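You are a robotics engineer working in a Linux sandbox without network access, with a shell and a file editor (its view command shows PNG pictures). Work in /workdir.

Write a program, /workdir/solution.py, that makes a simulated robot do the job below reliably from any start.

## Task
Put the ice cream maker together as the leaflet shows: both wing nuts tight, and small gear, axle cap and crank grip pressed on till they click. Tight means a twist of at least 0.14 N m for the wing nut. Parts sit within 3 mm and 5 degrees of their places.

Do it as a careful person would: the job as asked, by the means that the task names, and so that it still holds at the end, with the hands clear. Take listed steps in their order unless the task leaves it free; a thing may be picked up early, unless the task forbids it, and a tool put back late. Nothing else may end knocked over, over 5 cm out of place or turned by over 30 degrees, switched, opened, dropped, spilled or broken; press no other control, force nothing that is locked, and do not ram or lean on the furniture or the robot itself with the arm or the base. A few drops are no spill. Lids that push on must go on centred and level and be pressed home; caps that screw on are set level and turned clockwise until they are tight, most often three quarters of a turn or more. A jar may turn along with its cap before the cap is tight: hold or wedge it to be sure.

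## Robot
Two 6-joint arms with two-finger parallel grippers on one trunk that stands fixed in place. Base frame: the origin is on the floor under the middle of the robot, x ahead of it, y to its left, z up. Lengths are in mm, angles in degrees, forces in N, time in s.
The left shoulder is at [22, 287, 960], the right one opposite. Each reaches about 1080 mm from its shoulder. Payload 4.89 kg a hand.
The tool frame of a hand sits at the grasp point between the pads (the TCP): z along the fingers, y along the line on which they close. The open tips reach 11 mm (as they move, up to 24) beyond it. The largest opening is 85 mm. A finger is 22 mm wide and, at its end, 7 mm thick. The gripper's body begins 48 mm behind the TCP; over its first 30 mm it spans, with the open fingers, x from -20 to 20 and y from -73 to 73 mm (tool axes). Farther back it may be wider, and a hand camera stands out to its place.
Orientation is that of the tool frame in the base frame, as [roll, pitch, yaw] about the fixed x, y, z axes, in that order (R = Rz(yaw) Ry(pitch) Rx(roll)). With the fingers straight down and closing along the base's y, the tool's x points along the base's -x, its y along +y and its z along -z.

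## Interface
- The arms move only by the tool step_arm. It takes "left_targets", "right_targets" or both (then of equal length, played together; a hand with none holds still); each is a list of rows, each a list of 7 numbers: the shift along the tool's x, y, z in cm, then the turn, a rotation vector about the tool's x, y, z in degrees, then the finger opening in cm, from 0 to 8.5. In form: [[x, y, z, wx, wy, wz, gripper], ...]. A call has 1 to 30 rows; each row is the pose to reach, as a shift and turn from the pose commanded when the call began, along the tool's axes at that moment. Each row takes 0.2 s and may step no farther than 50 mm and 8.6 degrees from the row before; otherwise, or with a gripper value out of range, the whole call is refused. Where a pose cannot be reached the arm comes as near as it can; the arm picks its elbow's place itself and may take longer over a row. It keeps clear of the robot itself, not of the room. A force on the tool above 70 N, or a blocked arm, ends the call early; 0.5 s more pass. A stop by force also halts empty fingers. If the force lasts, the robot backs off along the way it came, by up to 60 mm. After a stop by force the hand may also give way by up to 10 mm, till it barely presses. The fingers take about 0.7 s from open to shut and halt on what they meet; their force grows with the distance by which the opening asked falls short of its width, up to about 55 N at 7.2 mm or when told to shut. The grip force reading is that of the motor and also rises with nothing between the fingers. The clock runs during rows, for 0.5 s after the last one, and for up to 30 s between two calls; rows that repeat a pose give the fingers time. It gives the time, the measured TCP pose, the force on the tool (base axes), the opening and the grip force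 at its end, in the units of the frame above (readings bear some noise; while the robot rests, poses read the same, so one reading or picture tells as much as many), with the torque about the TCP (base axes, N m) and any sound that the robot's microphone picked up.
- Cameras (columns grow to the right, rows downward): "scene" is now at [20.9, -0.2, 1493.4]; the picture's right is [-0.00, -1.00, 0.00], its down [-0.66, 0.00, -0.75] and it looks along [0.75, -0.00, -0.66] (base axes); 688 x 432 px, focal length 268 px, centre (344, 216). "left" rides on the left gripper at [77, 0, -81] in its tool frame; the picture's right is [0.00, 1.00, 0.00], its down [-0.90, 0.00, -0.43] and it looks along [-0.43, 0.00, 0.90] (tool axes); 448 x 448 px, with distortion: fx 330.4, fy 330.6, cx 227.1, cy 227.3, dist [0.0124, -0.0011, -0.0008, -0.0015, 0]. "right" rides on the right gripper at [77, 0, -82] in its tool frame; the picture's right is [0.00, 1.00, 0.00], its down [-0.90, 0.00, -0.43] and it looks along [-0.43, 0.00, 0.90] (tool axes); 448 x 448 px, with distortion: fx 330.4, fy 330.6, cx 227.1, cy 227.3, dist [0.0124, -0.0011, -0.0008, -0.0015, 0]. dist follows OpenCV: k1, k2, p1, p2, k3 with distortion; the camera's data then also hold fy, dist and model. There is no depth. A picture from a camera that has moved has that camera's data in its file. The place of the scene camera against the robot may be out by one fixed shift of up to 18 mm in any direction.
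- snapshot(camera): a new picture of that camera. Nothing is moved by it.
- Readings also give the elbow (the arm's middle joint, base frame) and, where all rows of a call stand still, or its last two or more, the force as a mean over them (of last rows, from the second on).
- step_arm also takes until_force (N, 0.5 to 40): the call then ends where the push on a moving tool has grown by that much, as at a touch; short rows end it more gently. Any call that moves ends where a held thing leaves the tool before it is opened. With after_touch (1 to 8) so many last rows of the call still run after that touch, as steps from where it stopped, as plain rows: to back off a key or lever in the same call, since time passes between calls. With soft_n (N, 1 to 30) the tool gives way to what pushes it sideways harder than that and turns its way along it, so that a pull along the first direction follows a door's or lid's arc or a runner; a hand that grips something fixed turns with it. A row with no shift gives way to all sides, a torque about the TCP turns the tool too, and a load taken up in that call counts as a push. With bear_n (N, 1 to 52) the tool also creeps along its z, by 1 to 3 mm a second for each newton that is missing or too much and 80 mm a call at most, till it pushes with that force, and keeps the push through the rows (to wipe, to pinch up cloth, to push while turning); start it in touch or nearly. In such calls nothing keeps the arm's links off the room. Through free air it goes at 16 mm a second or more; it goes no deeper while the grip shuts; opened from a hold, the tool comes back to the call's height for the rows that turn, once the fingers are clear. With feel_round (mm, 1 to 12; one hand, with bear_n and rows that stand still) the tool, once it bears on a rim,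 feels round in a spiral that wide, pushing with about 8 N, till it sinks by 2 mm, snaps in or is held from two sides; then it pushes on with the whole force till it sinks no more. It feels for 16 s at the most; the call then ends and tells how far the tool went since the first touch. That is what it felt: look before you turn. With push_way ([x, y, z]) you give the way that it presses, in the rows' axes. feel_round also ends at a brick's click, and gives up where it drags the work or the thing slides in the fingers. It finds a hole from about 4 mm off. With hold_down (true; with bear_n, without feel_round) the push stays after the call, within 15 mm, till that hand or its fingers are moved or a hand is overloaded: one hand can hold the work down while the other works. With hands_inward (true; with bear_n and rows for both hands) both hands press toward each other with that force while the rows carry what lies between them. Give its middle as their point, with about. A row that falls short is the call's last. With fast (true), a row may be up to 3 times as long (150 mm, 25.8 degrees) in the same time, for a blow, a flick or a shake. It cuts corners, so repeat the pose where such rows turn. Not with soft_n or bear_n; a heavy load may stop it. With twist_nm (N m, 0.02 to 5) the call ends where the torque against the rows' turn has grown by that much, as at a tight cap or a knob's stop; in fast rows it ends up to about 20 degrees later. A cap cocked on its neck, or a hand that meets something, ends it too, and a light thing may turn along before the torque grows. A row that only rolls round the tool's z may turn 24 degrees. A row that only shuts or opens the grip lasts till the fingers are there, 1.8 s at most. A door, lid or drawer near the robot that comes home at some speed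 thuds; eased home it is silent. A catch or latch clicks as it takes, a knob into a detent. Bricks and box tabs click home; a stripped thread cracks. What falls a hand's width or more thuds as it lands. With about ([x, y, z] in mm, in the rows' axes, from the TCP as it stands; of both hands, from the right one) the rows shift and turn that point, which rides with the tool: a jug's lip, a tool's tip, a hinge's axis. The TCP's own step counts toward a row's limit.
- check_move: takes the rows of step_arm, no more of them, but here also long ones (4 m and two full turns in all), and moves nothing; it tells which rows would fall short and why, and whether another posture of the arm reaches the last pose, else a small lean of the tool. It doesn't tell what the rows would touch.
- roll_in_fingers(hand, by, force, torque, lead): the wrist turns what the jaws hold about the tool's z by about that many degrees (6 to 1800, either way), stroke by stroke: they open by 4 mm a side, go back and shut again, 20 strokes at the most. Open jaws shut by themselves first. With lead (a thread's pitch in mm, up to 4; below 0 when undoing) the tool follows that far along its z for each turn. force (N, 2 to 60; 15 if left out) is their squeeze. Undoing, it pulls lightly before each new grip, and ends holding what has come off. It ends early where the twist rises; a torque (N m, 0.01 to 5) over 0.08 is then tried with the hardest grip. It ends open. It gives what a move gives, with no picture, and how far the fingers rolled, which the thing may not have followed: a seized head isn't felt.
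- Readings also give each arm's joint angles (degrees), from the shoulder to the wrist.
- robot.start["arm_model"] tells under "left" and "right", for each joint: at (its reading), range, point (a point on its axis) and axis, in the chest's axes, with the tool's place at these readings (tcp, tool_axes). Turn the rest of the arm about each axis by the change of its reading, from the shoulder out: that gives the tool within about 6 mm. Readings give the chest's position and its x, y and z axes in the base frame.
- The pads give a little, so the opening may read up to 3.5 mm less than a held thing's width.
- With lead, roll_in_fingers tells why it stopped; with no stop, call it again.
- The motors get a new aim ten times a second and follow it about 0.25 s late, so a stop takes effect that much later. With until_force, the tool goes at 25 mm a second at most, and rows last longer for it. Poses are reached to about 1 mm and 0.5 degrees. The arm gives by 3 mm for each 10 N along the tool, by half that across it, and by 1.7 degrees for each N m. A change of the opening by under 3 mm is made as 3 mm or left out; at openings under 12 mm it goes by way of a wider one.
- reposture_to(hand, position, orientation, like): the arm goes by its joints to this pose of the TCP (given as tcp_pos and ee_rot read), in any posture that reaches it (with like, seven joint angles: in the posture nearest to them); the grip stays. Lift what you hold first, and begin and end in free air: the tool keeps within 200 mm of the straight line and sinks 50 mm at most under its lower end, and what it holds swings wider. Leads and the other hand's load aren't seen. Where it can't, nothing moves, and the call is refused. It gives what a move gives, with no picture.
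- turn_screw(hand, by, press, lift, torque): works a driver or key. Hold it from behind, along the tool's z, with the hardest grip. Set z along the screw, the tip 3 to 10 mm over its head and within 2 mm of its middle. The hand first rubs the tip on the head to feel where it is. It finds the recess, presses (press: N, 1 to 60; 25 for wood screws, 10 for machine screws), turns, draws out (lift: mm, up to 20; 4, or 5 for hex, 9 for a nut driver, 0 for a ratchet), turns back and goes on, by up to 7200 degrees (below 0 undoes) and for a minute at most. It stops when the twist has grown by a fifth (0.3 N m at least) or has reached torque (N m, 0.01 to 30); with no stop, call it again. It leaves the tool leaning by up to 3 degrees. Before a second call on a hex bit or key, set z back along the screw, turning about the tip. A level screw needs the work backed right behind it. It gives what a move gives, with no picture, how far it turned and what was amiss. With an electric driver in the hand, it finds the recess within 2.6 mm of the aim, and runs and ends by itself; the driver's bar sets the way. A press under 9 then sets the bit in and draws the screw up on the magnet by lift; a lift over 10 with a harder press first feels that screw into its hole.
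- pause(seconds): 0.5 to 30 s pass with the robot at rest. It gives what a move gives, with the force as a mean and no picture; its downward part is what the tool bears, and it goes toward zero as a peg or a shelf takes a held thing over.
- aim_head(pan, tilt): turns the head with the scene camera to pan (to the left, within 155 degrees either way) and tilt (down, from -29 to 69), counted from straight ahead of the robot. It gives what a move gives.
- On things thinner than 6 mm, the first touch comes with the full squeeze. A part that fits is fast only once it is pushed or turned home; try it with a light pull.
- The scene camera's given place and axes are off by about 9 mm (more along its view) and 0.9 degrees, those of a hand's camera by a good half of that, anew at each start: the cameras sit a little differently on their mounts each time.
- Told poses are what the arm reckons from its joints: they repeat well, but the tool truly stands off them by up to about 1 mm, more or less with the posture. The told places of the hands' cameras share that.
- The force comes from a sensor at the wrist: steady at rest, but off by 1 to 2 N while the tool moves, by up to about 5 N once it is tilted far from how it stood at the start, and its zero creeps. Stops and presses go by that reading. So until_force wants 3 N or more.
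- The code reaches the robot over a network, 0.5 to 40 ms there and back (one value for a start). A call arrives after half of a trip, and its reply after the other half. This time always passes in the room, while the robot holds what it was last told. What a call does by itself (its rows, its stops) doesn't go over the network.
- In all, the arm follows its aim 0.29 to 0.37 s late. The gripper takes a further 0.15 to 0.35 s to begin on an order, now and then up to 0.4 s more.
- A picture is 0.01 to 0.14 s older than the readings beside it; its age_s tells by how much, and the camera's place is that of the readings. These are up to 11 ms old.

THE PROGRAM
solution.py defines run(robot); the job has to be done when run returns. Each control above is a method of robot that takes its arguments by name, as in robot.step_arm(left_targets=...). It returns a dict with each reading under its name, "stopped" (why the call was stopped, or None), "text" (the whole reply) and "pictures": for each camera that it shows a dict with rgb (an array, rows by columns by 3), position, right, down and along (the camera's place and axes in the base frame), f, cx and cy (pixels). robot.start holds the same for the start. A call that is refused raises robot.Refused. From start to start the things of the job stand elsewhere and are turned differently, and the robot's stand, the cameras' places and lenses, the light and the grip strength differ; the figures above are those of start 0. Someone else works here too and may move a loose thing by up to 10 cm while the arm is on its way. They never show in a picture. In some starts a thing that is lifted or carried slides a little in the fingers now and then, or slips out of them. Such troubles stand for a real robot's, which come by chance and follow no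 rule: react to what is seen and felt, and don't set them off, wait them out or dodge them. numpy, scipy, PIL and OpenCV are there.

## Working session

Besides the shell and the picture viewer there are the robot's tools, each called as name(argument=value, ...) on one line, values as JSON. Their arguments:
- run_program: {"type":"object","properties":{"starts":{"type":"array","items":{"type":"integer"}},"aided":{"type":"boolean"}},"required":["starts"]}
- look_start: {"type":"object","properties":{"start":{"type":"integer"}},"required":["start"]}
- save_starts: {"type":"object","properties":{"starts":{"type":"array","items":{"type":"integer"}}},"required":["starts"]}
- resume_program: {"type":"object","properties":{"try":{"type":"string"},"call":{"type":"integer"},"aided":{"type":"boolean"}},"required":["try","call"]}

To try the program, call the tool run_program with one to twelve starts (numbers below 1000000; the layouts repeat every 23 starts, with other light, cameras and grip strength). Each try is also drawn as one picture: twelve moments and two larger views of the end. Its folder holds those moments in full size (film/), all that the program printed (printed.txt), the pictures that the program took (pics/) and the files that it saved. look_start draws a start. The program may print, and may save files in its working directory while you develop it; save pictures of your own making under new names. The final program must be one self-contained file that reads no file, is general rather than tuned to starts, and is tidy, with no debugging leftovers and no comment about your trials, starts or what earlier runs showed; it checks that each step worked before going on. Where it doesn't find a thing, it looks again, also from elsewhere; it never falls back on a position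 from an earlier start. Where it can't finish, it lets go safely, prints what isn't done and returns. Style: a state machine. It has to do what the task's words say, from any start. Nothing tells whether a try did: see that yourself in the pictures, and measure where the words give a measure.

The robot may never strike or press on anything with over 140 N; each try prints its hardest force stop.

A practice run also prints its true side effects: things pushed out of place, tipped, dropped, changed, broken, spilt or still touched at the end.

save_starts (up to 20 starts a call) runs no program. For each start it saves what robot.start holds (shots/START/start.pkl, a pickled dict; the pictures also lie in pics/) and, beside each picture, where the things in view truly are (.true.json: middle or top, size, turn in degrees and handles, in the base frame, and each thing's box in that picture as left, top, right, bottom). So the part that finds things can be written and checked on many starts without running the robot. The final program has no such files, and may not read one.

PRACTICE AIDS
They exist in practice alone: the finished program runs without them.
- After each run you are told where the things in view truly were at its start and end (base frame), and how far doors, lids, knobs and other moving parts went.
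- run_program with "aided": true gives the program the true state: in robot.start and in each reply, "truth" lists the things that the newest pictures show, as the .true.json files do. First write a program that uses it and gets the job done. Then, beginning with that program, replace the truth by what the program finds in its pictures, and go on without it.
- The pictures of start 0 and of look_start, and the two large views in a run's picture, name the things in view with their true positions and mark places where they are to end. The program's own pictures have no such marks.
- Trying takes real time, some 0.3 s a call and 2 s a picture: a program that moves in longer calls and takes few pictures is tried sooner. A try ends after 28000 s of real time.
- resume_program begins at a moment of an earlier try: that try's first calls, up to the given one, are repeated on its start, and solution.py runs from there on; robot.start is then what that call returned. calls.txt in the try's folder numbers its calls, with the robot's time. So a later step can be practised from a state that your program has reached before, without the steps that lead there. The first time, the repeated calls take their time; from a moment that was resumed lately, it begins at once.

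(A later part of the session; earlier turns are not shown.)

```bash
cd /workdir && wc -l src/*
```

```text
   16 src/00_head.py
    7 src/05_dev.py
  150 src/10_geometry.py
   73 src/20_shapes.py
   61 src/25_parts.py
  239 src/30_vision.py
  318 src/40_finding.py
  191 src/55_arms.py
   86 src/60_space.py
  179 src/70_planning.py
   95 src/80_handling.py
  464 src/90_assembly.py
   16 src/99_dev.py
 1895 total
```

```bash
cd /workdir && cat src/90_assembly.py
```

```text
# ---------------------------------------------------------------- the state machine

MOST_SETBACKS = 14
MOST_SETBACKS = 6  #DEV
TIGHT, TIGHT_ENOUGH, FORK_SHUT, FORK_OPEN = 0.22, 0.18, 17.0, 44.0
MOST_PECKS = 13
BRIDGE_TWISTS = [0, 0.8, -0.8]
MESH_TWISTS = [0, *[side * 1.1 * k for k in range(1, 7) for side in (1, -1)]]


def likeliest(spots, misses):
    """Which of some spots about a hole's supposed middle is likeliest to be over it, after the misses."""
    holes = lattice((4, 4, 0), 0.25)

    def chances(points):
        return 0.9 / (1 + np.linalg.norm(np.reshape(points, (-1, 1, 3))[..., :2] - holes[:, :2], axis=2) ** 6)

    return np.argmax(chances(spots) @ ((1 + dot(holes, holes)) ** -2 * np.prod(1 - chances(misses), axis=0)))


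class Assembly:
    """Each state is a method that returns the next one; trouble leads to recover."""

    def __init__(self, robot):
        self.robot, self.crew = robot, Crew(robot)
        self.link, self.scene = self.crew.link, None
        self.step, self.thing, self.hop, self.arm = None, None, None, None
        self.sureness, self.spin = 0.0, 0.0
        self.setbacks, self.hops, self.surveys = 0, 0, 0

    def run(self):
        state = self.find_table
        while state:
            log('==', state.__name__, self.step and self.step.title, 'call', CALLS[0], 'time', self.link.readings['time'])  #DEV
            try:
                state = state()
            except (Trouble, self.robot.Refused) as trouble:
                log('!! TROUBLE', repr(trouble))  #DEV
                self.setbacks += 1
                state = self.recover if self.setbacks < MOST_SETBACKS + 4 else self.report

    # ---- finding

    def find_table(self):
        """Finds the board roughly with the head's camera."""
        picture = self.robot.start['pictures']['scene']
        for pan in (0, 25, -25, None):
            middle, share = spot_board(View(picture, told_pose(picture)))
            if share > 0.45:
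                self.scene = self.crew.scene = Scene(frame(middle))
                return self.survey
            if pan is not None:
                self.robot.aim_head(pan=pan, tilt=42)
                picture = self.robot.snapshot(camera='scene')['pictures']['scene']
        return self.report

    def survey(self):
        """Looks over the whole board; the first time, this also calibrates the hands' cameras."""
        views, scene = [], self.scene
        for arm in self.crew.arms:
            self.arm = arm
            some = self.crew.survey(arm, (0, 25, -25)[self.surveys % 3])
            if not self.surveys:
                arm.correction = calibrate(some)[0]
                for view in some:
                    view.pose = told_pose(view.picture) @ arm.correction
            views += some
        if not self.surveys:
            scene.board = find_board(views, scene.board)
            scene.ground = bare_ground(scene.board)
        self.surveys += 1
        scene.search(views, scene.board[:3, 3], (230, 480))
        if scene.tub.pose is None or self.thing and self.thing.pose is None:
            raise Trouble('something is missing')
        scene.tub.pose = frame(scene.tub.pose[:3, 3], turn(UP, wrap(heading(scene.tub.pose[:3, 0]), 180)))
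        return self.choose

    def undone(self):
        done = [thing.step for thing in self.scene.things if thing.fast] if self.scene else []
        return [step for step in STEPS if step not in done]

    def choose(self):
        """Takes up the first step of the leaflet that is not done."""
        if self.scene.tub.pose is None:
            return self.survey
        if not self.undone():
            return self.withdraw
        self.step = self.undone()[0]
        things = [t for t in self.scene.things if t.kind.name == self.step.name and t.step in (None, self.step)]
        self.thing = min(things, key=lambda t: (t.step is None, t.pose is None, t is not self.thing))
        if self.thing.step:
            return self.fastening()
        return self.seek if self.thing.pose is None else self.look

    def seek(self):
        """Looks for a lost part around its last place, and then everywhere."""
        spot, self.thing.last_seen = self.thing.last_seen, None
        if spot is None:
            return self.survey
        spot = np.append(spot[:2], BOARD_TOP)
        self.scene.search(self.crew.views_of(spot, 120, 3, best_lean=22), spot, (150, 150))
        return self.seek if self.thing.pose is None else self.look

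    def look(self):
        """Finds the part's pose anew from close by."""
        thing = self.thing
        views = self.crew.views_of(thing.middle, thing.shape.radius, 2 + (len(thing.kind.rests) > 1), thing)
        self.scene.prepare(views, thing)
        fits = [one for ground in self.scene.grounds(thing) for one in (
            match(thing.kind, thing.middle, views, ground), settle_on(thing.kind, thing.pose, views, ground))]
        score, pose = max(fits, key=first)
        log('look', score, show(pose)); note('look', views, [(thing.shape, pose)]); truth(thing)  #DEV
        if score < FOUND:
            thing.lose(thing.middle)
            raise Trouble('the part is not where it was')
        thing.pose, self.sureness = pose, agreement(thing.shape, pose, views)
        return self.plan

    # ---- taking and leaving

    def rest(self):
        """How high the part's foot rests in the machine before it is fastened."""
        return self.step.seat[2] + self.step.proud

    def goals(self):
        """The poses in which the part may rest there."""
        seat = self.scene.tub.pose @ frame((*self.step.seat[:2], self.rest()))
        return np.array([seat @ frame(rotation=turn(UP, spin)) for spin in self.spins()])

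    def spins(self):
        return range(0, 360, self.step.name != 'nut' and self.thing.kind.period or 15)

    def headroom(self):
        """How high over that rest the part is brought: just over its first gate, but clear of the studs."""
        return max(HOVER, self.step.gates[0][1] + 8) - self.rest()

    def plan(self):
        self.hop = plan_hop(self.crew.space(self.thing), self.crew.arms, self.thing, self.goals(), self.headroom() + 15)
        self.hops += 1
        log('plan', describe(self.thing), self.hop.price, self.hop.arm.name, 'w', self.hop.width, 'lean', tilt_of(self.hop.start @ self.hop.grasp @ frame(rotation=UPSIDE_DOWN)), 'to', self.hop.landing and show(self.hop.landing[0]))  #DEV
        if not np.isfinite(self.hop.price) or self.hops > 4 * len(STEPS):
            raise Trouble('no grasp suits the part')
        self.arm, self.thing.pose = self.hop.arm, self.hop.start
        return self.pick

    def pick(self):
        arm, thing, hop = self.arm, self.thing, self.hop
        self.crew.travel(arm, backed(thing.pose @ hop.grasp, READY), hop.width + SPARE)
        view = arm.photograph()
        self.scene.prepare([view], thing)
        score, pose = track(thing.shape, thing.pose, [view], (2, 2, 0.15, 0.7, 0.7, 2), lattice((8, 8, 0), 1))
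        log('ready', score, 'of', self.sureness, show(inverse(thing.pose) @ pose)); note('ready', [view], [(thing.shape, pose)]); truth(thing)  #DEV
        if score < 0.5 * self.sureness:
            raise Trouble('the part has moved')
        thing.pose, tool = pose, pose @ hop.grasp
        thing.failed_grasps.append(tool)
        if max(gap(arm.aim, backed(tool, READY))) > 2:
            arm.move(backed(tool, READY))
        if arm.creep(tool, 5, 4.5) > 3:
            raise Trouble('the fingers met something')
        if not self.link.readings['stopped']:
            arm.settle(tool)
        arm.grip(0)
        held = inverse(arm.pose) @ thing.pose
        jaws = held @ hop.grasp
        held = shifted(turned(held, swing(jaws[:3, 1], (0, 1, 0)), jaws[:3, 3]), (0, -jaws[1, 3], 0))
        thing.pose, thing.held, self.link.sounds = None, held, []
        self.make_sure_of_load()
        if arm.shift(UP * 14, 5, until_force=15):
            raise Trouble('the part is caught')
        self.make_sure_of_load()
        return self.set_down if hop.landing else self.line_up

    def holding(self):
        return 0.4 * self.hop.width < self.arm.width < self.hop.width + 6

    def make_sure_of_load(self):
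        if not self.holding():
            raise Trouble('the part is not in the hand')

    def let_go(self):
        """Opens the hand and draws it back; the part stays where it is."""
        arm, thing = self.arm, self.thing
        thing.pose, thing.held = arm.pose @ thing.held, None
        arm.grip(max(self.hop.width, arm.width) + SPARE)
        arm.move(arm.in_reach(backed(arm.aim, READY)), 15)

    def set_down(self):
        """Leaves the part on the mat, where a better grasp can be had."""
        arm, thing, space = self.arm, self.thing, self.crew.space()
        ways = [self.hop.landing] if self.hop.landing else [
            *landings(space, thing.kind, self.hop.start[:3, :3]), [self.hop.start] * 2]
        tools = np.array([alike(way[0], thing.kind.period) @ inverse(thing.held) for way in ways])
        prices = tool_prices(space, [arm], tools.reshape(-1, 4, 4), self.hop.width, 'leave')[0]
        way, spin = np.unravel_index(np.argmin(prices) if np.isfinite(prices.min()) else -1 % len(prices), tools.shape[:2])
        tool = tools[way, spin]
        self.crew.travel(arm, shifted(tool, UP * 22))
        self.make_sure_of_load()
        arm.creep(shifted(tool, UP * -3), 2.5, 4)
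        log('set down', show(arm.pose @ thing.held))  #DEV
        self.let_go()
        thing.pose = ways[way][1]
        return self.choose if self.setbacks < MOST_SETBACKS else self.withdraw

    # ---- building in

    def find_machine(self, views):
        if self.scene.refit_machine(views) < SEEN and self.scene.refit_machine(views, 110) < SEEN:
            raise Trouble('the machine is not where it was')

    def sight(self, base):
        """Refits the part in the hand, the machine and the part of it that comes next from a new picture."""
        self.make_sure_of_load()
        view = self.arm.photograph()
        if self.scene.refit_held(self.thing, view) < GLIMPSED and self.thing.shape.radius < 30:
            raise Trouble('the part sits badly in the hand')
        self.find_machine([view])
        if base is not self.scene.tub:
            self.scene.refit_part(base, [view])

    def line_up(self):
        """Holds the part over its place, turned as suits the arm best."""
        for again in range(3):
            tools = self.goals() @ inverse(self.thing.held)
            prices = tool_prices(self.crew.space(), [self.arm], tools, self.hop.width, 'build', self.headroom())[0]
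            prices += [gap(tool, self.arm.pose)[1] / (30 if again else 300) for tool in tools]
            if not np.isfinite(prices.min()):
                raise Trouble('this grasp does not suit the machine')
            self.spin, hover = self.spins()[np.argmin(prices)], shifted(tools[np.argmin(prices)], UP * self.headroom())
            if again and max(gap(self.arm.pose, hover)) < 5:
                return self.insert
            self.crew.travel(self.arm, hover)
            self.sight(self.scene.built(self.step.gates[0][0]))
        raise Trouble('the part keeps shifting in the hand')

    def foot(self):
        """The height of the foot of the part in the hand over the tub's."""
        return (self.arm.pose @ self.thing.held - self.scene.tub.pose)[2, 3]

    def centred(self, base, height, twist=0):
        """The pose of the part with its foot at a height, centred on a part of the machine."""
        tub, spin = self.scene.tub.pose, self.spin + twist
        if self.step.name == 'wheel':
            spin -= wrap(heading(self.scene.built('gear').pose[:3, 0]) - heading(tub[:3, 0]), 36) * 10 / 28
        if base.kind.name == 'gear':
            spot = (self.arm.pose @ self.thing.held)[:3, 3]
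        else:
            spot = apply(base.pose, np.subtract((*self.step.seat[:2], height), base.step.seat if base.step else 0))
        return frame((*spot[:2], tub[2, 3] + height), tub[:3, :3] @ turn(UP, spin))

    def pass_gate(self, base, height, floor):
        """Lowers the part through a gate; where it lands on a rim, it tries the spots around."""
        arm, thing, misses, meshing = self.arm, self.thing, [], base.kind.name == 'gear'
        through, bottom = height - min(4.5, 0.55 * (height - floor)), floor - 4 * (floor < self.rest() + 1)
        twists = MESH_TWISTS if meshing else BRIDGE_TWISTS if self.step.name == 'bridge' else [0]
        if self.foot() > height + 14:
            if arm.creep(self.centred(base, height + 7) @ inverse(thing.held), 5, 5) > 4:
                raise Trouble('the part met something on its way down')
            self.sight(base)
        for attempt, twist in zip(range(MOST_PECKS), itertools.cycle(twists)):
            if self.foot() < through:
                return
            if attempt in (2, 6) and not meshing:
                arm.shift(UP * 4, 4)
                self.sight(base)
            goal = self.centred(base, max(self.foot(), height + 2.5), twist)
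            if gap(goal, arm.pose @ thing.held)[1] > (1 if len(twists) == 1 else 0.45):
                arm.move(goal @ inverse(thing.held))
            off = (arm.pose @ thing.held - goal)[:3, 3]
            steps = lattice((3, 3, 0), 1) * (not meshing) - off.round() * (1, 1, 0)
            tried = [(tool @ thing.held - goal)[:3, 3] for tool, other in misses if other == twist]
            arm.peck(steps[likeliest(off + steps, tried)], max(-off[2].round(), 0), self.foot() - bottom, 4)
            log('peck', attempt, 'off', (arm.pose @ thing.held - goal)[:2, 3], 'foot', self.foot(), 'gate', height)  #DEV
            self.make_sure_of_load()
            misses.append((arm.pose, twist))
            if self.foot() > through and not meshing:
                arm.shift(UP * (through - 2 - self.foot()), 1.5, until_force=10)
                log('  push', (arm.pose @ thing.held - goal)[:2, 3], 'foot', self.foot())  #DEV
        if self.foot() > through:
            raise Trouble('the part finds no way in')

    def insert(self):
        gates, rest = self.step.gates, self.rest()
        for (name, height), floor in zip(gates, [height + 6 for _, height in gates[1:]] + [rest]):
            self.pass_gate(self.scene.built(name), height, floor)
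        if self.foot() > rest + 1.5 or not self.link.readings['stopped']:
            self.arm.shift(UP * (rest - 8 - self.foot()), 2, until_force=6)
        log('seated', self.foot(), 'of', rest)  #DEV
        self.make_sure_of_load()
        self.let_go()
        self.note_in_place(self.thing.pose)
        return self.fastening()

    def note_in_place(self, pose):
        self.thing.pose = upright(frame((*pose[:2, 3], self.scene.tub.pose[2, 3] + self.rest()), pose[:3, :3]))
        self.thing.step, self.thing.failed_grasps = self.step, []

    def fastening(self):
        return self.press if self.step.press else self.screw if self.step.proud else self.check

    # ---- fastening

    def best_hand(self, tools, prices):
        """Makes the arm with the cheapest of some tool poses the working one, and gives that pose."""
        arm, best = np.unravel_index(np.argmin(prices), prices.shape)
        if not np.isfinite(prices.min()):
            raise Trouble('no hand gets there')
        self.arm = self.crew.arms[arm]
        return tools[best]

    def is_there(self):
        """Whether a new picture shows the part in the machine; both their poses are brought up to date."""
        view = self.arm.photograph()
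        self.find_machine([view])
        return self.scene.refit_part(self.thing, [view]) > GLIMPSED

    def fork_point(self):
        return apply(self.scene.built('bridge').pose, (*self.step.seat[:2], 24))

    def screw(self):
        """Turns the nut down with the fingers as a loose fork about its wings, half a turn at a time."""
        arms, nut = self.crew.arms, self.thing
        forks = np.array([backed(frame(rotation=tool_axes(heading(self.fork_point() - arm.base), lean)), 16)
                          for arm in arms for lean in range(9)])
        tools = frame(self.fork_point()) @ forks
        fork = self.best_hand(forks, np.array([arm.strain(tools) + 30 * (1 + tools[:, 2, 2]) + (arm is not self.arm) / 3
                                               for arm in arms]))
        arm, start = self.arm, (heading(nut.pose[:3, 0] @ fork[:3, :3]) + 125) % 180 - 125

        def over_wings(height):
            return arm.in_reach(frame(self.fork_point() + UP * height) @ fork @ frame(rotation=turn(UP, start)))

        def rolled():
            return heading(arm.pose[:3, 0] @ fork[:3, :3])

        self.crew.travel(arm, over_wings(35), FORK_OPEN)
        if not self.is_there():
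            return self.check
        arm.move(over_wings(22), rest=0)
        if arm.creep(over_wings(0), 4, 5) > 3:
            raise Trouble('the fingers met something')
        arm.settle(over_wings(0))
        loose_strokes, twist = 2 * (nut.pose[2, 3] - self.scene.tub.pose[2, 3] - self.step.seat[2]) - 3, 0
        for stroke in range(17):
            slack, arm.opening = arm.reading('ft_torque')[2], FORK_SHUT
            while rolled() < 90 and not twist:
                if not arm.roll(95 - rolled(), 23.9 if stroke < loose_strokes else 9.5, twist_nm=0.1):
                    break
                twist = self.tighten(slack)
            log('stroke', stroke, 'angle', rolled(), 'twist', twist)  #DEV
            arm.opening = FORK_OPEN
            if twist:
                break
            arm.roll(-190, 23.9)
        arm.grip(FORK_OPEN)
        arm.shift(UP * 35, 15)
        nut.fast = twist > TIGHT_ENOUGH
        return self.check

    def tighten(self, slack):
        """Turns on in small steps and gives the greatest twist, or 0 if the nut still runs freely."""
        twists = []
        for step in range(13):
            self.arm.roll(3.5, 4)
            twist = self.arm.reading('ft_torque')[2] - slack
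            twists += [twist] * bool(twist > 0.085)
            if twist > TIGHT or len(twists) > 4 or step > 5 and not twists:
                break
        return max(twists) if len(twists) > 2 or twist > TIGHT else 0

    def press(self):
        """Presses on the part's top with the edge of the fingers, harder and harder, till it clicks."""
        thing, opening = self.thing, 14.0 * (self.step.name == 'gear')
        if not self.link.heard('snap'):
            def top():
                return apply(thing.pose, (0, 0, thing.shape.vertices[:, 2].max()))

            edges = np.array([frame(-axes @ (9.5 * np.sign(lean), 0, fingertip(opening)), axes)
                              for lean in range(-52, 53, 8) if abs(lean) > 8
                              for axes in [tool_axes(azimuth, lean) for azimuth in ROUND]])
            tools = frame(top() + UP * 2) @ edges
            prices = tool_prices(self.crew.space(thing), self.crew.arms, tools, opening - SPARE, 'take')
            prices += [[gap(tool, arm.pose)[1] / 200 + (arm is not self.arm) for tool in tools] for arm in self.crew.arms]
            edge, arm = self.best_hand(edges, prices), self.arm
            self.crew.travel(arm, shifted(edge, top() + UP * 30), opening)
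            if not self.is_there():
                return self.check
            arm.move(shifted(edge, top() + UP * 8))
            slack = arm.reading('wrist_force')
            arm.move(shifted(edge, top() - UP * 4), 1.5, until_force=3.5)
            for force in np.linspace(0, self.step.press, 10)[1:]:
                sunk = (shifted(edge, top()) - arm.pose)[2, 3]
                if self.link.heard('snap') or sunk > self.step.proud + 5:
                    break
                arm.bear(UP * force - (arm.reading('wrist_force') - slack))
            arm.shift(UP * 50, 15)
        thing.fast = self.link.heard('snap')
        if self.link.heard('pop') and self.scene.built('cap') not in (None, thing):
            self.scene.built('cap').fast = False
        self.link.sounds = []
        return self.check

    # ---- checking

    def check(self):
        """Looks whether the part sits where it should."""
        thing, step, scene = self.thing, self.step, self.scene
        views = self.crew.views_of(thing.middle, thing.shape.radius, 2, thing, arm=self.arm, best_lean=46)
        self.find_machine(views)
        scene.prepare(views, thing)
        seat = scene.tub.pose @ frame(step.seat, turn(UP, heading(thing.pose[:3, 0]) - heading(scene.tub.pose[:3, 0])))
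        turns = np.linspace(-0.5, 0.5, 13)[1:] * (thing.kind.period % 360)
        score, pose = track(thing.shape, seat, views, (1, 1, 0.5, 1, 1, 3), lattice((3, 3, 6), 1) + UP * 6,
                            spun(seat, UP, set(turns), seat[:3, 3]))
        off = pose[:3, 3] - seat[:3, 3]
        log('check', score, 'off', off, 'tilt', tilt_of(pose), 'yaw', heading(pose[:3, 0])); note('check', views, [(thing.shape, pose)]); truth(thing)  #DEV
        if score < SEEN and not thing.fast:
            thing.lose(seat[:3, 3])
            raise Trouble('the part is not in the machine')
        thing.pose = pose if score > SEEN else seat
        if (np.hypot(*off[:2]) > 3 or off[2] > step.proud + 2.5 or tilt_of(pose) > 5) and score > SEEN and not thing.fast:
            thing.step, self.sureness = None, score
            self.setbacks += 1
            log('!! TROUBLE out of place')  #DEV
            return self.plan if self.setbacks < MOST_SETBACKS else self.withdraw
        thing.fast = thing.fast or not step.proud
        if not thing.fast:
            raise Trouble('the part is not fast')
        return self.choose

    # ---- trouble and the end

    def recover(self):
        """Gets the hand clear, with its part set down safely, and starts the step again."""
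        arm, thing, onward = self.arm, self.thing, self.choose
        if thing and thing.held is not None:
            if self.holding():
                self.hop = self.hop._replace(landing=None)
                if not arm.shift(UP * 35, 5, until_force=15):
                    return self.set_down
                self.let_go()
            else:
                pose = arm.pose @ thing.held
                thing.lose(apply(pose, thing.shape.middle))
                if np.hypot(*(pose - self.goals()[0])[:2, 3]) < 12:
                    self.note_in_place(pose)
                    onward = self.check
                arm.grip(max(self.hop.width, arm.width) + SPARE)
        if arm and arm.pose[2, 3] < BOARD_TOP + 220:
            arm.move(arm.in_reach(backed(arm.pose, 40)), 10, until_force=15)
        return onward if self.setbacks < MOST_SETBACKS else self.withdraw

    def withdraw(self):
        self.crew.park(*self.crew.arms)
        return self.report

    def report(self):
        if self.undone():
            print('Not done:', ', '.join(step.title for step in self.undone()))
        return None


def run(robot):
    Assembly(robot).run()
```

```bash
cd /workdir && cat src/00_head.py src/05_dev.py src/10_geometry.py src/20_shapes.py src/25_parts.py src/99_dev.py
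```

```text
"""Puts the ice cream maker together with two arms.

The hand cameras survey the table, calibrate themselves from these pictures and find the parts by
fitting models to their outlines. A state machine then takes the parts in the leaflet's order: it
looks closely, plans a grasp, stands the part up first where need be, lines it up by sight, feels it
into place, screws or presses it fast and checks the result. Lengths are in mm, angles in degrees.
"""
import itertools
from collections import namedtuple
from operator import itemgetter

import cv2
import numpy as np
from scipy.spatial.transform import Rotation

first = itemgetter(0)
LOG, NOTES, CALLS, TRUTH = [], [], [0, 0.0], {}  #DEV
def log(*a): LOG.append(' '.join(str(x.round(2) if isinstance(x, np.ndarray) else round(float(x), 2) if isinstance(x, float) else x) for x in a))  #DEV
def show(p): return '%s tilt %.1f yaw %.1f' % (p[:3, 3].round(1), tilt_of(p), heading(p[:3, 0]))  #DEV
def describe(t): return '%s tilt %.1f yaw %.1f roll %.0f' % (t.middle.round(1), tilt_of(t.pose), heading(t.pose[:3, 0]), np.degrees(np.arcsin(t.pose[2, 0])))  #DEV
def note(tag, views, items): NOTES.append((len(LOG), tag, [(v.picture.get('n'), v.pose, v.tool, [(s.vertices.astype('f4'), s.faces.astype('i2'), p) for s, p in v.hand]) for v in views], [(s.vertices.astype('f4'), s.faces.astype('i2'), p) for s, p in items])); LOG[-1] += ' #%d' % (len(NOTES) - 1)  #DEV
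def trace(a, r): h = 'left' if 'left_targets' in a else 'right'; LOG.append('    . %d [%s] %s n%d %s p%s F%s T%s w%s %s %s' % (CALLS[0], r['time'], h[0], len(a[h + '_targets']), {k: v for k, v in a.items() if 'targets' not in k} or '', r[h + '_tcp_pos'], r[h + '_wrist_force'], r[h + '_ft_torque'], r[h + '_width'], (r['stopped'] or '')[8:110], [l for l in r['text'].splitlines() if l.startswith('heard')] or ''))  #DEV
np.set_printoptions(suppress=True, linewidth=200)  #DEV
# ---------------------------------------------------------------- geometry

UP = np.array([0.0, 0.0, 1.0])


def unit(v):
    v = np.asarray(v, float)
    return v / np.maximum(np.linalg.norm(v, axis=-1, keepdims=True), 1e-12)


def dot(a, b):
    return np.sum(a * b, axis=-1)


def turn(axis, degrees):
    """Rotation matrix about an axis."""
    return Rotation.from_rotvec(unit(axis) * degrees, degrees=True).as_matrix()


def rotvec(matrix):
    return Rotation.from_matrix(matrix).as_rotvec(degrees=True)


def angle_between(a, b):
    return np.degrees(np.arccos(np.clip(unit(a) @ unit(b), -1, 1)))


def swing(a, b):
    """The shortest rotation that takes direction a to direction b."""
    axis = np.cross(a, b)
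    if np.linalg.norm(axis) < 1e-9:
        axis = np.cross(a, (0.3, 0.5, 0.8))
    return turn(axis, angle_between(a, b))


def heading(v):
    return np.degrees(np.arctan2(v[1], v[0]))


def wrap(degrees, period=360.0):
    return (degrees + period / 2) % period - period / 2


def frame(position=(0, 0, 0), rotation=np.eye(3)):
    pose = np.eye(4)
    pose[:3, :3], pose[:3, 3] = rotation, position
    return pose


def inverse(pose):
    return frame(-pose[:3, :3].T @ pose[:3, 3], pose[:3, :3].T)


def apply(pose, points):
    return np.asarray(points, float) @ pose[:3, :3].T + pose[:3, 3]


def shifted(pose, shift):
    return frame(pose[:3, 3] + shift, pose[:3, :3])


def turned(pose, rotation, about):
    return frame(about + rotation @ (pose[:3, 3] - about), rotation @ pose[:3, :3])


def upright(pose):
    return frame(pose[:3, 3], turn(UP, heading(pose[:3, 0])))


def tilt_of(pose):
    return angle_between(pose[:3, 2], UP)


def circle(radius, count=24):
    a = np.arange(count) * 2 * np.pi / count
    return radius * np.c_[np.cos(a), np.sin(a)]


def loft(rings, closed=False):
    """Vertices and triangles of the skin over rings of equally many points."""
    rings = np.asarray(rings, float)
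    count, n = rings.shape[:2]
    i, j = np.arange(n), (np.arange(n) + 1) % n
    faces = []
    for k in range(count if closed else count - 1):
        a, b = k * n, (k + 1) % count * n
        faces += [np.c_[a + i, a + j, b + j], np.c_[a + i, b + j, b + i]]
    vertices = rings.reshape(-1, 3)
    if not closed:
        low, top = np.full(n, len(vertices)), (count - 1) * n
        faces += [np.c_[low, j, i], np.c_[low + 1, top + i, top + j]]
        vertices = np.vstack([vertices, rings[0].mean(0), rings[-1].mean(0)])
    return vertices, np.vstack(faces)


def lathe(profile, at=(0, 0), closed=False, count=24):
    """A round solid from (radius, height) pairs that run up its outside."""
    return loft([np.c_[circle(r, count) + at, np.full(count, z)] for r, z in profile], closed)


def rod(radius, low, high, at=(0, 0), count=16):
    return lathe([(radius, low), (radius, high)], at, count=count)


def prism(outline, low, high, hub=None):
    """A solid over a counter-clockwise outline that is star-shaped about the hub or its mean."""
    vertices, faces = loft([np.c_[outline, np.full(len(outline), z)] for z in (low, high)])
    if hub is not None:
        vertices[-2:, :2] = hub
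    return vertices, faces


def box(x, y, z):
    (x0, x1), (y0, y1) = sorted(x), sorted(y)
    return prism([(x0, y0), (x1, y0), (x1, y1), (x0, y1)], *z)


def placed(solid, pose):
    return apply(pose, solid[0]), solid[1]


class Shape:
    """A union of solids, with the edges that can show as lines in a picture."""

    def __init__(self, *solids):
        starts = np.cumsum([0] + [len(v) for v, _ in solids])
        self.vertices = np.vstack([v for v, _ in solids])
        self.faces = np.vstack([f + s for (_, f), s in zip(solids, starts)])
        a, b, c = self.vertices[self.faces.T]
        self.normals = unit(np.cross(b - a, c - a))
        pairs = np.sort(np.vstack([self.faces[:, k] for k in ([0, 1], [1, 2], [2, 0])]), axis=1)
        order = np.lexsort(pairs.T)
        sides = (order % len(self.faces)).reshape(-1, 2)
        bend = np.einsum('ij,ij->i', *self.normals[sides.T])
        bent = bend < 0.9999
        self.edges, self.sides, self.sharp = pairs[order[::2]][bent], sides[bent], bend[bent] < 0.72
        self.middle = (self.vertices.min(0) + self.vertices.max(0)) / 2
        self.radius = np.linalg.norm(self.vertices - self.middle, axis=1).max()

    def skin(self, count=None):
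        """Points spread over the surface, by default one to each square millimetre."""
        a, b, c = self.vertices[self.faces.T]
        area = np.cumsum(np.linalg.norm(np.cross(b - a, c - a), axis=1) / 2)
        k = np.arange(count or int(area[-1])) + 0.5
        face = np.searchsorted(area, k * area[-1] / len(k))
        out, across = np.sqrt(k * 0.7548777 % 1)[:, None], (k * 0.5698403 % 1)[:, None]
        return a[face] + out * (b - a)[face] + out * across * (c - b)[face]

    def facing(self, eye):
        return np.einsum('ij,ij->i', self.normals, eye - self.vertices[self.faces[:, 0]]) > 0
# ---------------------------------------------------------------- the shapes of things
# Each stands as in the finished machine, its origin at its foot; the studs lie along y.

STUD_Y, AXLE_X, PIN_X = 73.5, 57.0, 31.0
BOARD_HEIGHT, DASHER_STAND, TUB_STAND = 9.0, (-65, 170, 0), (50, 0, 0)
WING = [(5.6, 0.6), (11.9, 3.9), (16.4, 12.2), (15.5, 15.8), (12.9, 17.9), (8, 15.2), (4.8, 8.6)]


def tube(outside, bore, count=24):
    return lathe(outside + [(bore, outside[-1][1]), (bore, outside[0][1])], closed=True, count=count)


def post(radius, low, high, at=(0, 0)):
    return lathe([(radius, low), (radius, high - 1), (radius - 1, high)], at, count=16)


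def cog(count, root, tip, widths, phase=0.0):
    flank = np.c_[np.linspace(root, tip, 3), widths]
    tooth = np.vstack([flank * (1, -1), flank[::-1]])
    return prism(np.vstack([tooth @ turn(UP, phase + 360 * k / count)[:2, :2].T for k in range(count)]), 0, 10)


def both_ends(*solids):
    return [*solids, *[placed(solid, frame(rotation=turn(UP, 180))) for solid in solids]]


def fingertip(width):
    """How far the fingers reach beyond the tool's point at an opening."""
    return 24 - 13 * ((width - 10) / 75) ** 2


def fingers(width):
    inner, tip = width / 2 - 0.6, fingertip(width) + 0.6
    side = [(inner, tip), (inner, -48), (inner + 30, -48), (inner + 15, tip - 36), (inner + 14.5, tip - 8),
            (inner + 8.5, tip)]
    edgewise = np.array([[0, 0, 1], [1, 0, 0], [0, 1, 0]])
    return Shape(*both_ends(placed(prism(side, -11.8, 11.8), frame(rotation=edgewise))))


def pad(inner, outer):
    """A slab of a wide-open finger's pad, in the tool's frame."""
    corner = np.array([5.75, 5.3]) + circle(5.25, 16)[:5]
    face = np.vstack([(11, -26.9), corner, corner[::-1] * (-1, 1), (-11, -26.9)])
    return placed(prism(face, inner, outer), frame(rotation=turn((1, 0, 0), 90)))


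PADS = Shape(*both_ends(pad(42.7, 44), pad(44, 49.3)))
PAD_BACKS = Shape(*both_ends(box((-7, 7), (44.2, 58), (-26.8, 2)), box((-10, 8.5), (44.2, 75), (-40, -26.7))))
BOARD = Shape(box((-150, 150), (-420, 420), (-BOARD_HEIGHT, -0.05)), box((-142, 142), (-412, 412), (-0.05, 0)))
HOLDERS = Shape(*[box((x - 12, x + 12), (y - 5.2, y + 5.2), (0, 8)) for x, y in ((50, -185), (50, -275), (107, -230))],
                *[box((-65 + a, -65 + 3.4 * a), (y - 5, y + 5), (0, 40)) for a in (-2.5, 2.5) for y in (138, 202)],
                rod(9, 0, 4, (-65, 170)), rod(4.8, 0, 9, (-30, 280)))
TUB = Shape(lathe([(71.6, 0), (78, 79), (69, 79), (63.5, 12)], count=48), tube([(47.5, 12), (47.5, 20)], 44.5, 48),
            *both_ends(box((-26.7, 26.7), (66.6, 82.3), (102.6, 107.5)), rod(3, 107.5, 130, (0, STUD_Y)),
                       box((-11, 11), (68, 81), (79, 102.6))))
CAN = Shape(lathe([(42.3, 0), (42.6, 77), (39.9, 78.2), (41.3, 2)], count=48), tube([(8.3, 2), (8.3, 8)], 5.5))
DASHER = Shape(post(4.8, 0, 121), *[box((-2, 2), (-36.5, 36.5), z) for z in ((5, 14), (29.5, 38), (53, 61.5))],
               *both_ends(box((-2, 2), (28.5, 36.5), (5, 61.5))))
COVER = Shape(tube([(40, 0), (40, 5.3), (44.3, 5.3), (44.3, 7.1), (11.7, 11.5), (11.7, 21.5)], 5, 48))
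BRIDGE = Shape(prism([(-14, -87.7), (14, -87.7), (14, -20), (64.8, -12.5), (69.8, -7.8), (69.8, 7.8), (64.8, 12.5),
                      (14, 20), (14, 87.7), (-14, 87.7)], 0, 8.7, (0, 0)),
               *both_ends(box((14, 26.7), (63, 87.7), (0, 8.7)), box((-26.7, -14), (63, 87.7), (0, 8.7)),
                          rod(3.3, 0, 8.7, (0, STUD_Y))),
               rod(8.2, 0, 8.7), post(4.7, 8.7, 39, (AXLE_X, 0)))
NUT = Shape(tube([(7, 0), (7, 8.4)], 3, 16),
            *both_ends(placed(prism(WING, -1.35, 1.35), frame(rotation=turn((1, 0, 0), 90)))))
BUSH = Shape(tube([(8, 0), (8, 7), (12, 7), (12, 17)], 5.1))
SPACER = Shape(tube([(12, 0), (12, 9)], 5.2))
GEAR = Shape(cog(10, 11.35, 17.75, (2.2, 2.1, 0.8)), rod(5, 0, 10))
WHEEL = Shape(cog(28, 38.4, 44.7, (2.73, 2.14, 0.75), 180 / 28), rod(5, 0, 10),
              *[rod(6.7, 0, 10, at) for at in circle(24, 6)[1:]], post(3.9, 10, 30, (PIN_X, 0)))
CAP = Shape(lathe([(9.1, 0), (9.1, 12.5), (5.5, 15.5)]), rod(4.9, 0, 10))
GRIP = Shape(lathe([(8.5, 0), (7.8, 8), (10.7, 21), (11.3, 27), (9.5, 33), (4.5, 36)]), rod(4, 0, 10))
# ---------------------------------------------------------------- the kinds of parts

# Colours as logarithms against the mat's: middle and spread of red - green, blue - green and green.
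COLOURS = {
    'mat': ((0.0, 0.0, -0.1), (0.04, 0.04, 0.3)),
    'white': ((0.16, 0.11, 0.05), (0.04, 0.05, 0.28)),
    'dark': ((0.22, 0.04, -1.0), (0.07, 0.09, 0.4)),
    'wood': ((0.34, -0.1, 0.05), (0.05, 0.09, 0.13)),
    'tan': ((0.41, -0.26, -0.15), (0.04, 0.1, 0.17)),
    'yellow': ((0.28, -0.26, 0.08), (0.04, 0.13, 0.12)),
    'brass': ((0.33, -0.75, -0.35), (0.1, 0.28, 0.3)),
    'orange': ((0.9, -0.9, -1.1), (0.12, 0.4, 0.45)),
    'red': ((0.95, 0.08, -0.55), (0.3, 0.1, 0.5)),
    'teal': ((-0.45, 0.16, -0.1), (0.2, 0.06, 0.3)),
}

# A kind shows its colours best at level above the ground, and looks the same after a turn by period
# about its axis (0: after any turn). Its rests are the ways in which it can lie, as turns from standing;
# after a fall, it may also lie in one of its tumbles.
Kind = namedtuple('Kind', 'name shape colours level period rests tumbles', defaults=((),))
STANDING, UPSIDE_DOWN = np.eye(3), turn((1, 0, 0), 180)


def lying(tilt, roll=0):
    return turn((1, 0, 0), tilt) @ turn(UP, roll)


KINDS = {kind.name: kind for kind in [
    Kind('tub', TUB, ['orange'], 50, 180, [STANDING]),
    Kind('can', CAN, ['white', 'dark'], 78, 0, [STANDING], [lying(90)]),
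    Kind('dasher', DASHER, ['white'], 40, 180, [STANDING], [lying(90, 90)]),
    Kind('cover', COVER, ['white'], 7, 0, [STANDING]),
    Kind('bridge', BRIDGE, ['teal'], 14, 360, [STANDING]),
    Kind('wheel', WHEEL, ['red'], 8, 360, [STANDING]),
    Kind('gear', GEAR, ['yellow', 'brass'], 8, 36, [STANDING], [lying(90)]),
    Kind('bush', BUSH, ['yellow', 'brass'], 12, 0, [STANDING, UPSIDE_DOWN, lying(70), lying(90)]),
    Kind('spacer', SPACER, ['dark'], 8, 0, [STANDING, lying(90)]),
    Kind('cap', CAP, ['white'], 11, 0, [STANDING, lying(90)], [UPSIDE_DOWN]),
    Kind('grip', GRIP, ['wood', 'tan'], 15, 0, [STANDING, lying(86)]),
    Kind('nut', NUT, ['yellow', 'brass'], 7, 180,
         [STANDING, lying(90), lying(90, 17), lying(90, -17), lying(121), lying(148)]),
]}

# The leaflet's steps. A part's seat is where its foot ends up in the tub's frame; before it is fastened
# it stands proud of that. On the way down it passes gates: each is the part that it has to be centred
# on, and the height at which they meet. A press fit takes a force of up to press.
Step = namedtuple('Step', 'title name seat gates proud press', defaults=(0, 0))
STEPS = [
    Step('cream can', 'can', (0, 0, 12), [('tub', 20)]),
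    Step('dasher', 'dasher', (0, 0, 15), [('can', 90), ('can', 20)]),
    Step('can cover', 'cover', (0, 0, 84), [('dasher', 136), ('can', 90)]),
    Step('gear bridge', 'bridge', (0, 0, 108), [('tub', 130)]),
    Step('left wing nut', 'nut', (0, STUD_Y, 117), [('bridge', 130)], 6),
    Step('right wing nut', 'nut', (0, -STUD_Y, 117), [('bridge', 130)], 6),
    Step('flanged bush', 'bush', (0, 0, 109.5), [('dasher', 136), ('bridge', 116.7)]),
    Step('wheel spacer', 'spacer', (AXLE_X, 0, 117), [('bridge', 147)]),
    Step('small gear', 'gear', (0, 0, 126), [('bridge', 136)], 1, 62),
    Step('crank wheel', 'wheel', (AXLE_X, 0, 126), [('bridge', 147), ('gear', 136)]),
    Step('axle cap', 'cap', (AXLE_X, 0, 137), [('bridge', 147)], 1, 54),
    Step('crank grip', 'grip', (AXLE_X + PIN_X, 0, 136), [('wheel', 156)], 3, 27),
]
def truth(thing): LOG.append('    truth ' + '; '.join('%s %s yaw %s tilt %s z %s' % (t['name'], t['centre'], t['yaw'], t['tilt'], t['foot_top_z']) for t in TRUTH.get('now') or [] if t['name'].endswith((thing.kind.name, 'tub'))))  #DEV
class Counted:  #DEV
    def __init__(s, r): s.r, s.start, s.Refused = r, r.start, r.Refused  #DEV
    def __getattr__(s, k):  #DEV
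        def call(**a):  #DEV
            o = getattr(s.r, k)(**a); CALLS[0] += 1  #DEV
            if k == 'snapshot': TRUTH['now'] = o.get('truth')  #DEV
            return o  #DEV
        return call  #DEV
def run(robot):  #DEV
    import pickle, traceback, time  #DEV
    job = Assembly(Counted(robot)); t0 = time.process_time()  #DEV
    try: job.run()  #DEV
    except Exception: LOG.append(traceback.format_exc()); print(LOG[-1][-600:])  #DEV
    print('setbacks', job.setbacks, 'cpu', round(time.process_time() - t0), [l[11:70] for l in LOG if l.startswith('!!')])  #DEV
    open('log.txt', 'w').write('\n'.join(LOG)); pickle.dump(NOTES, open('notes.pkl', 'wb'))  #DEV
```

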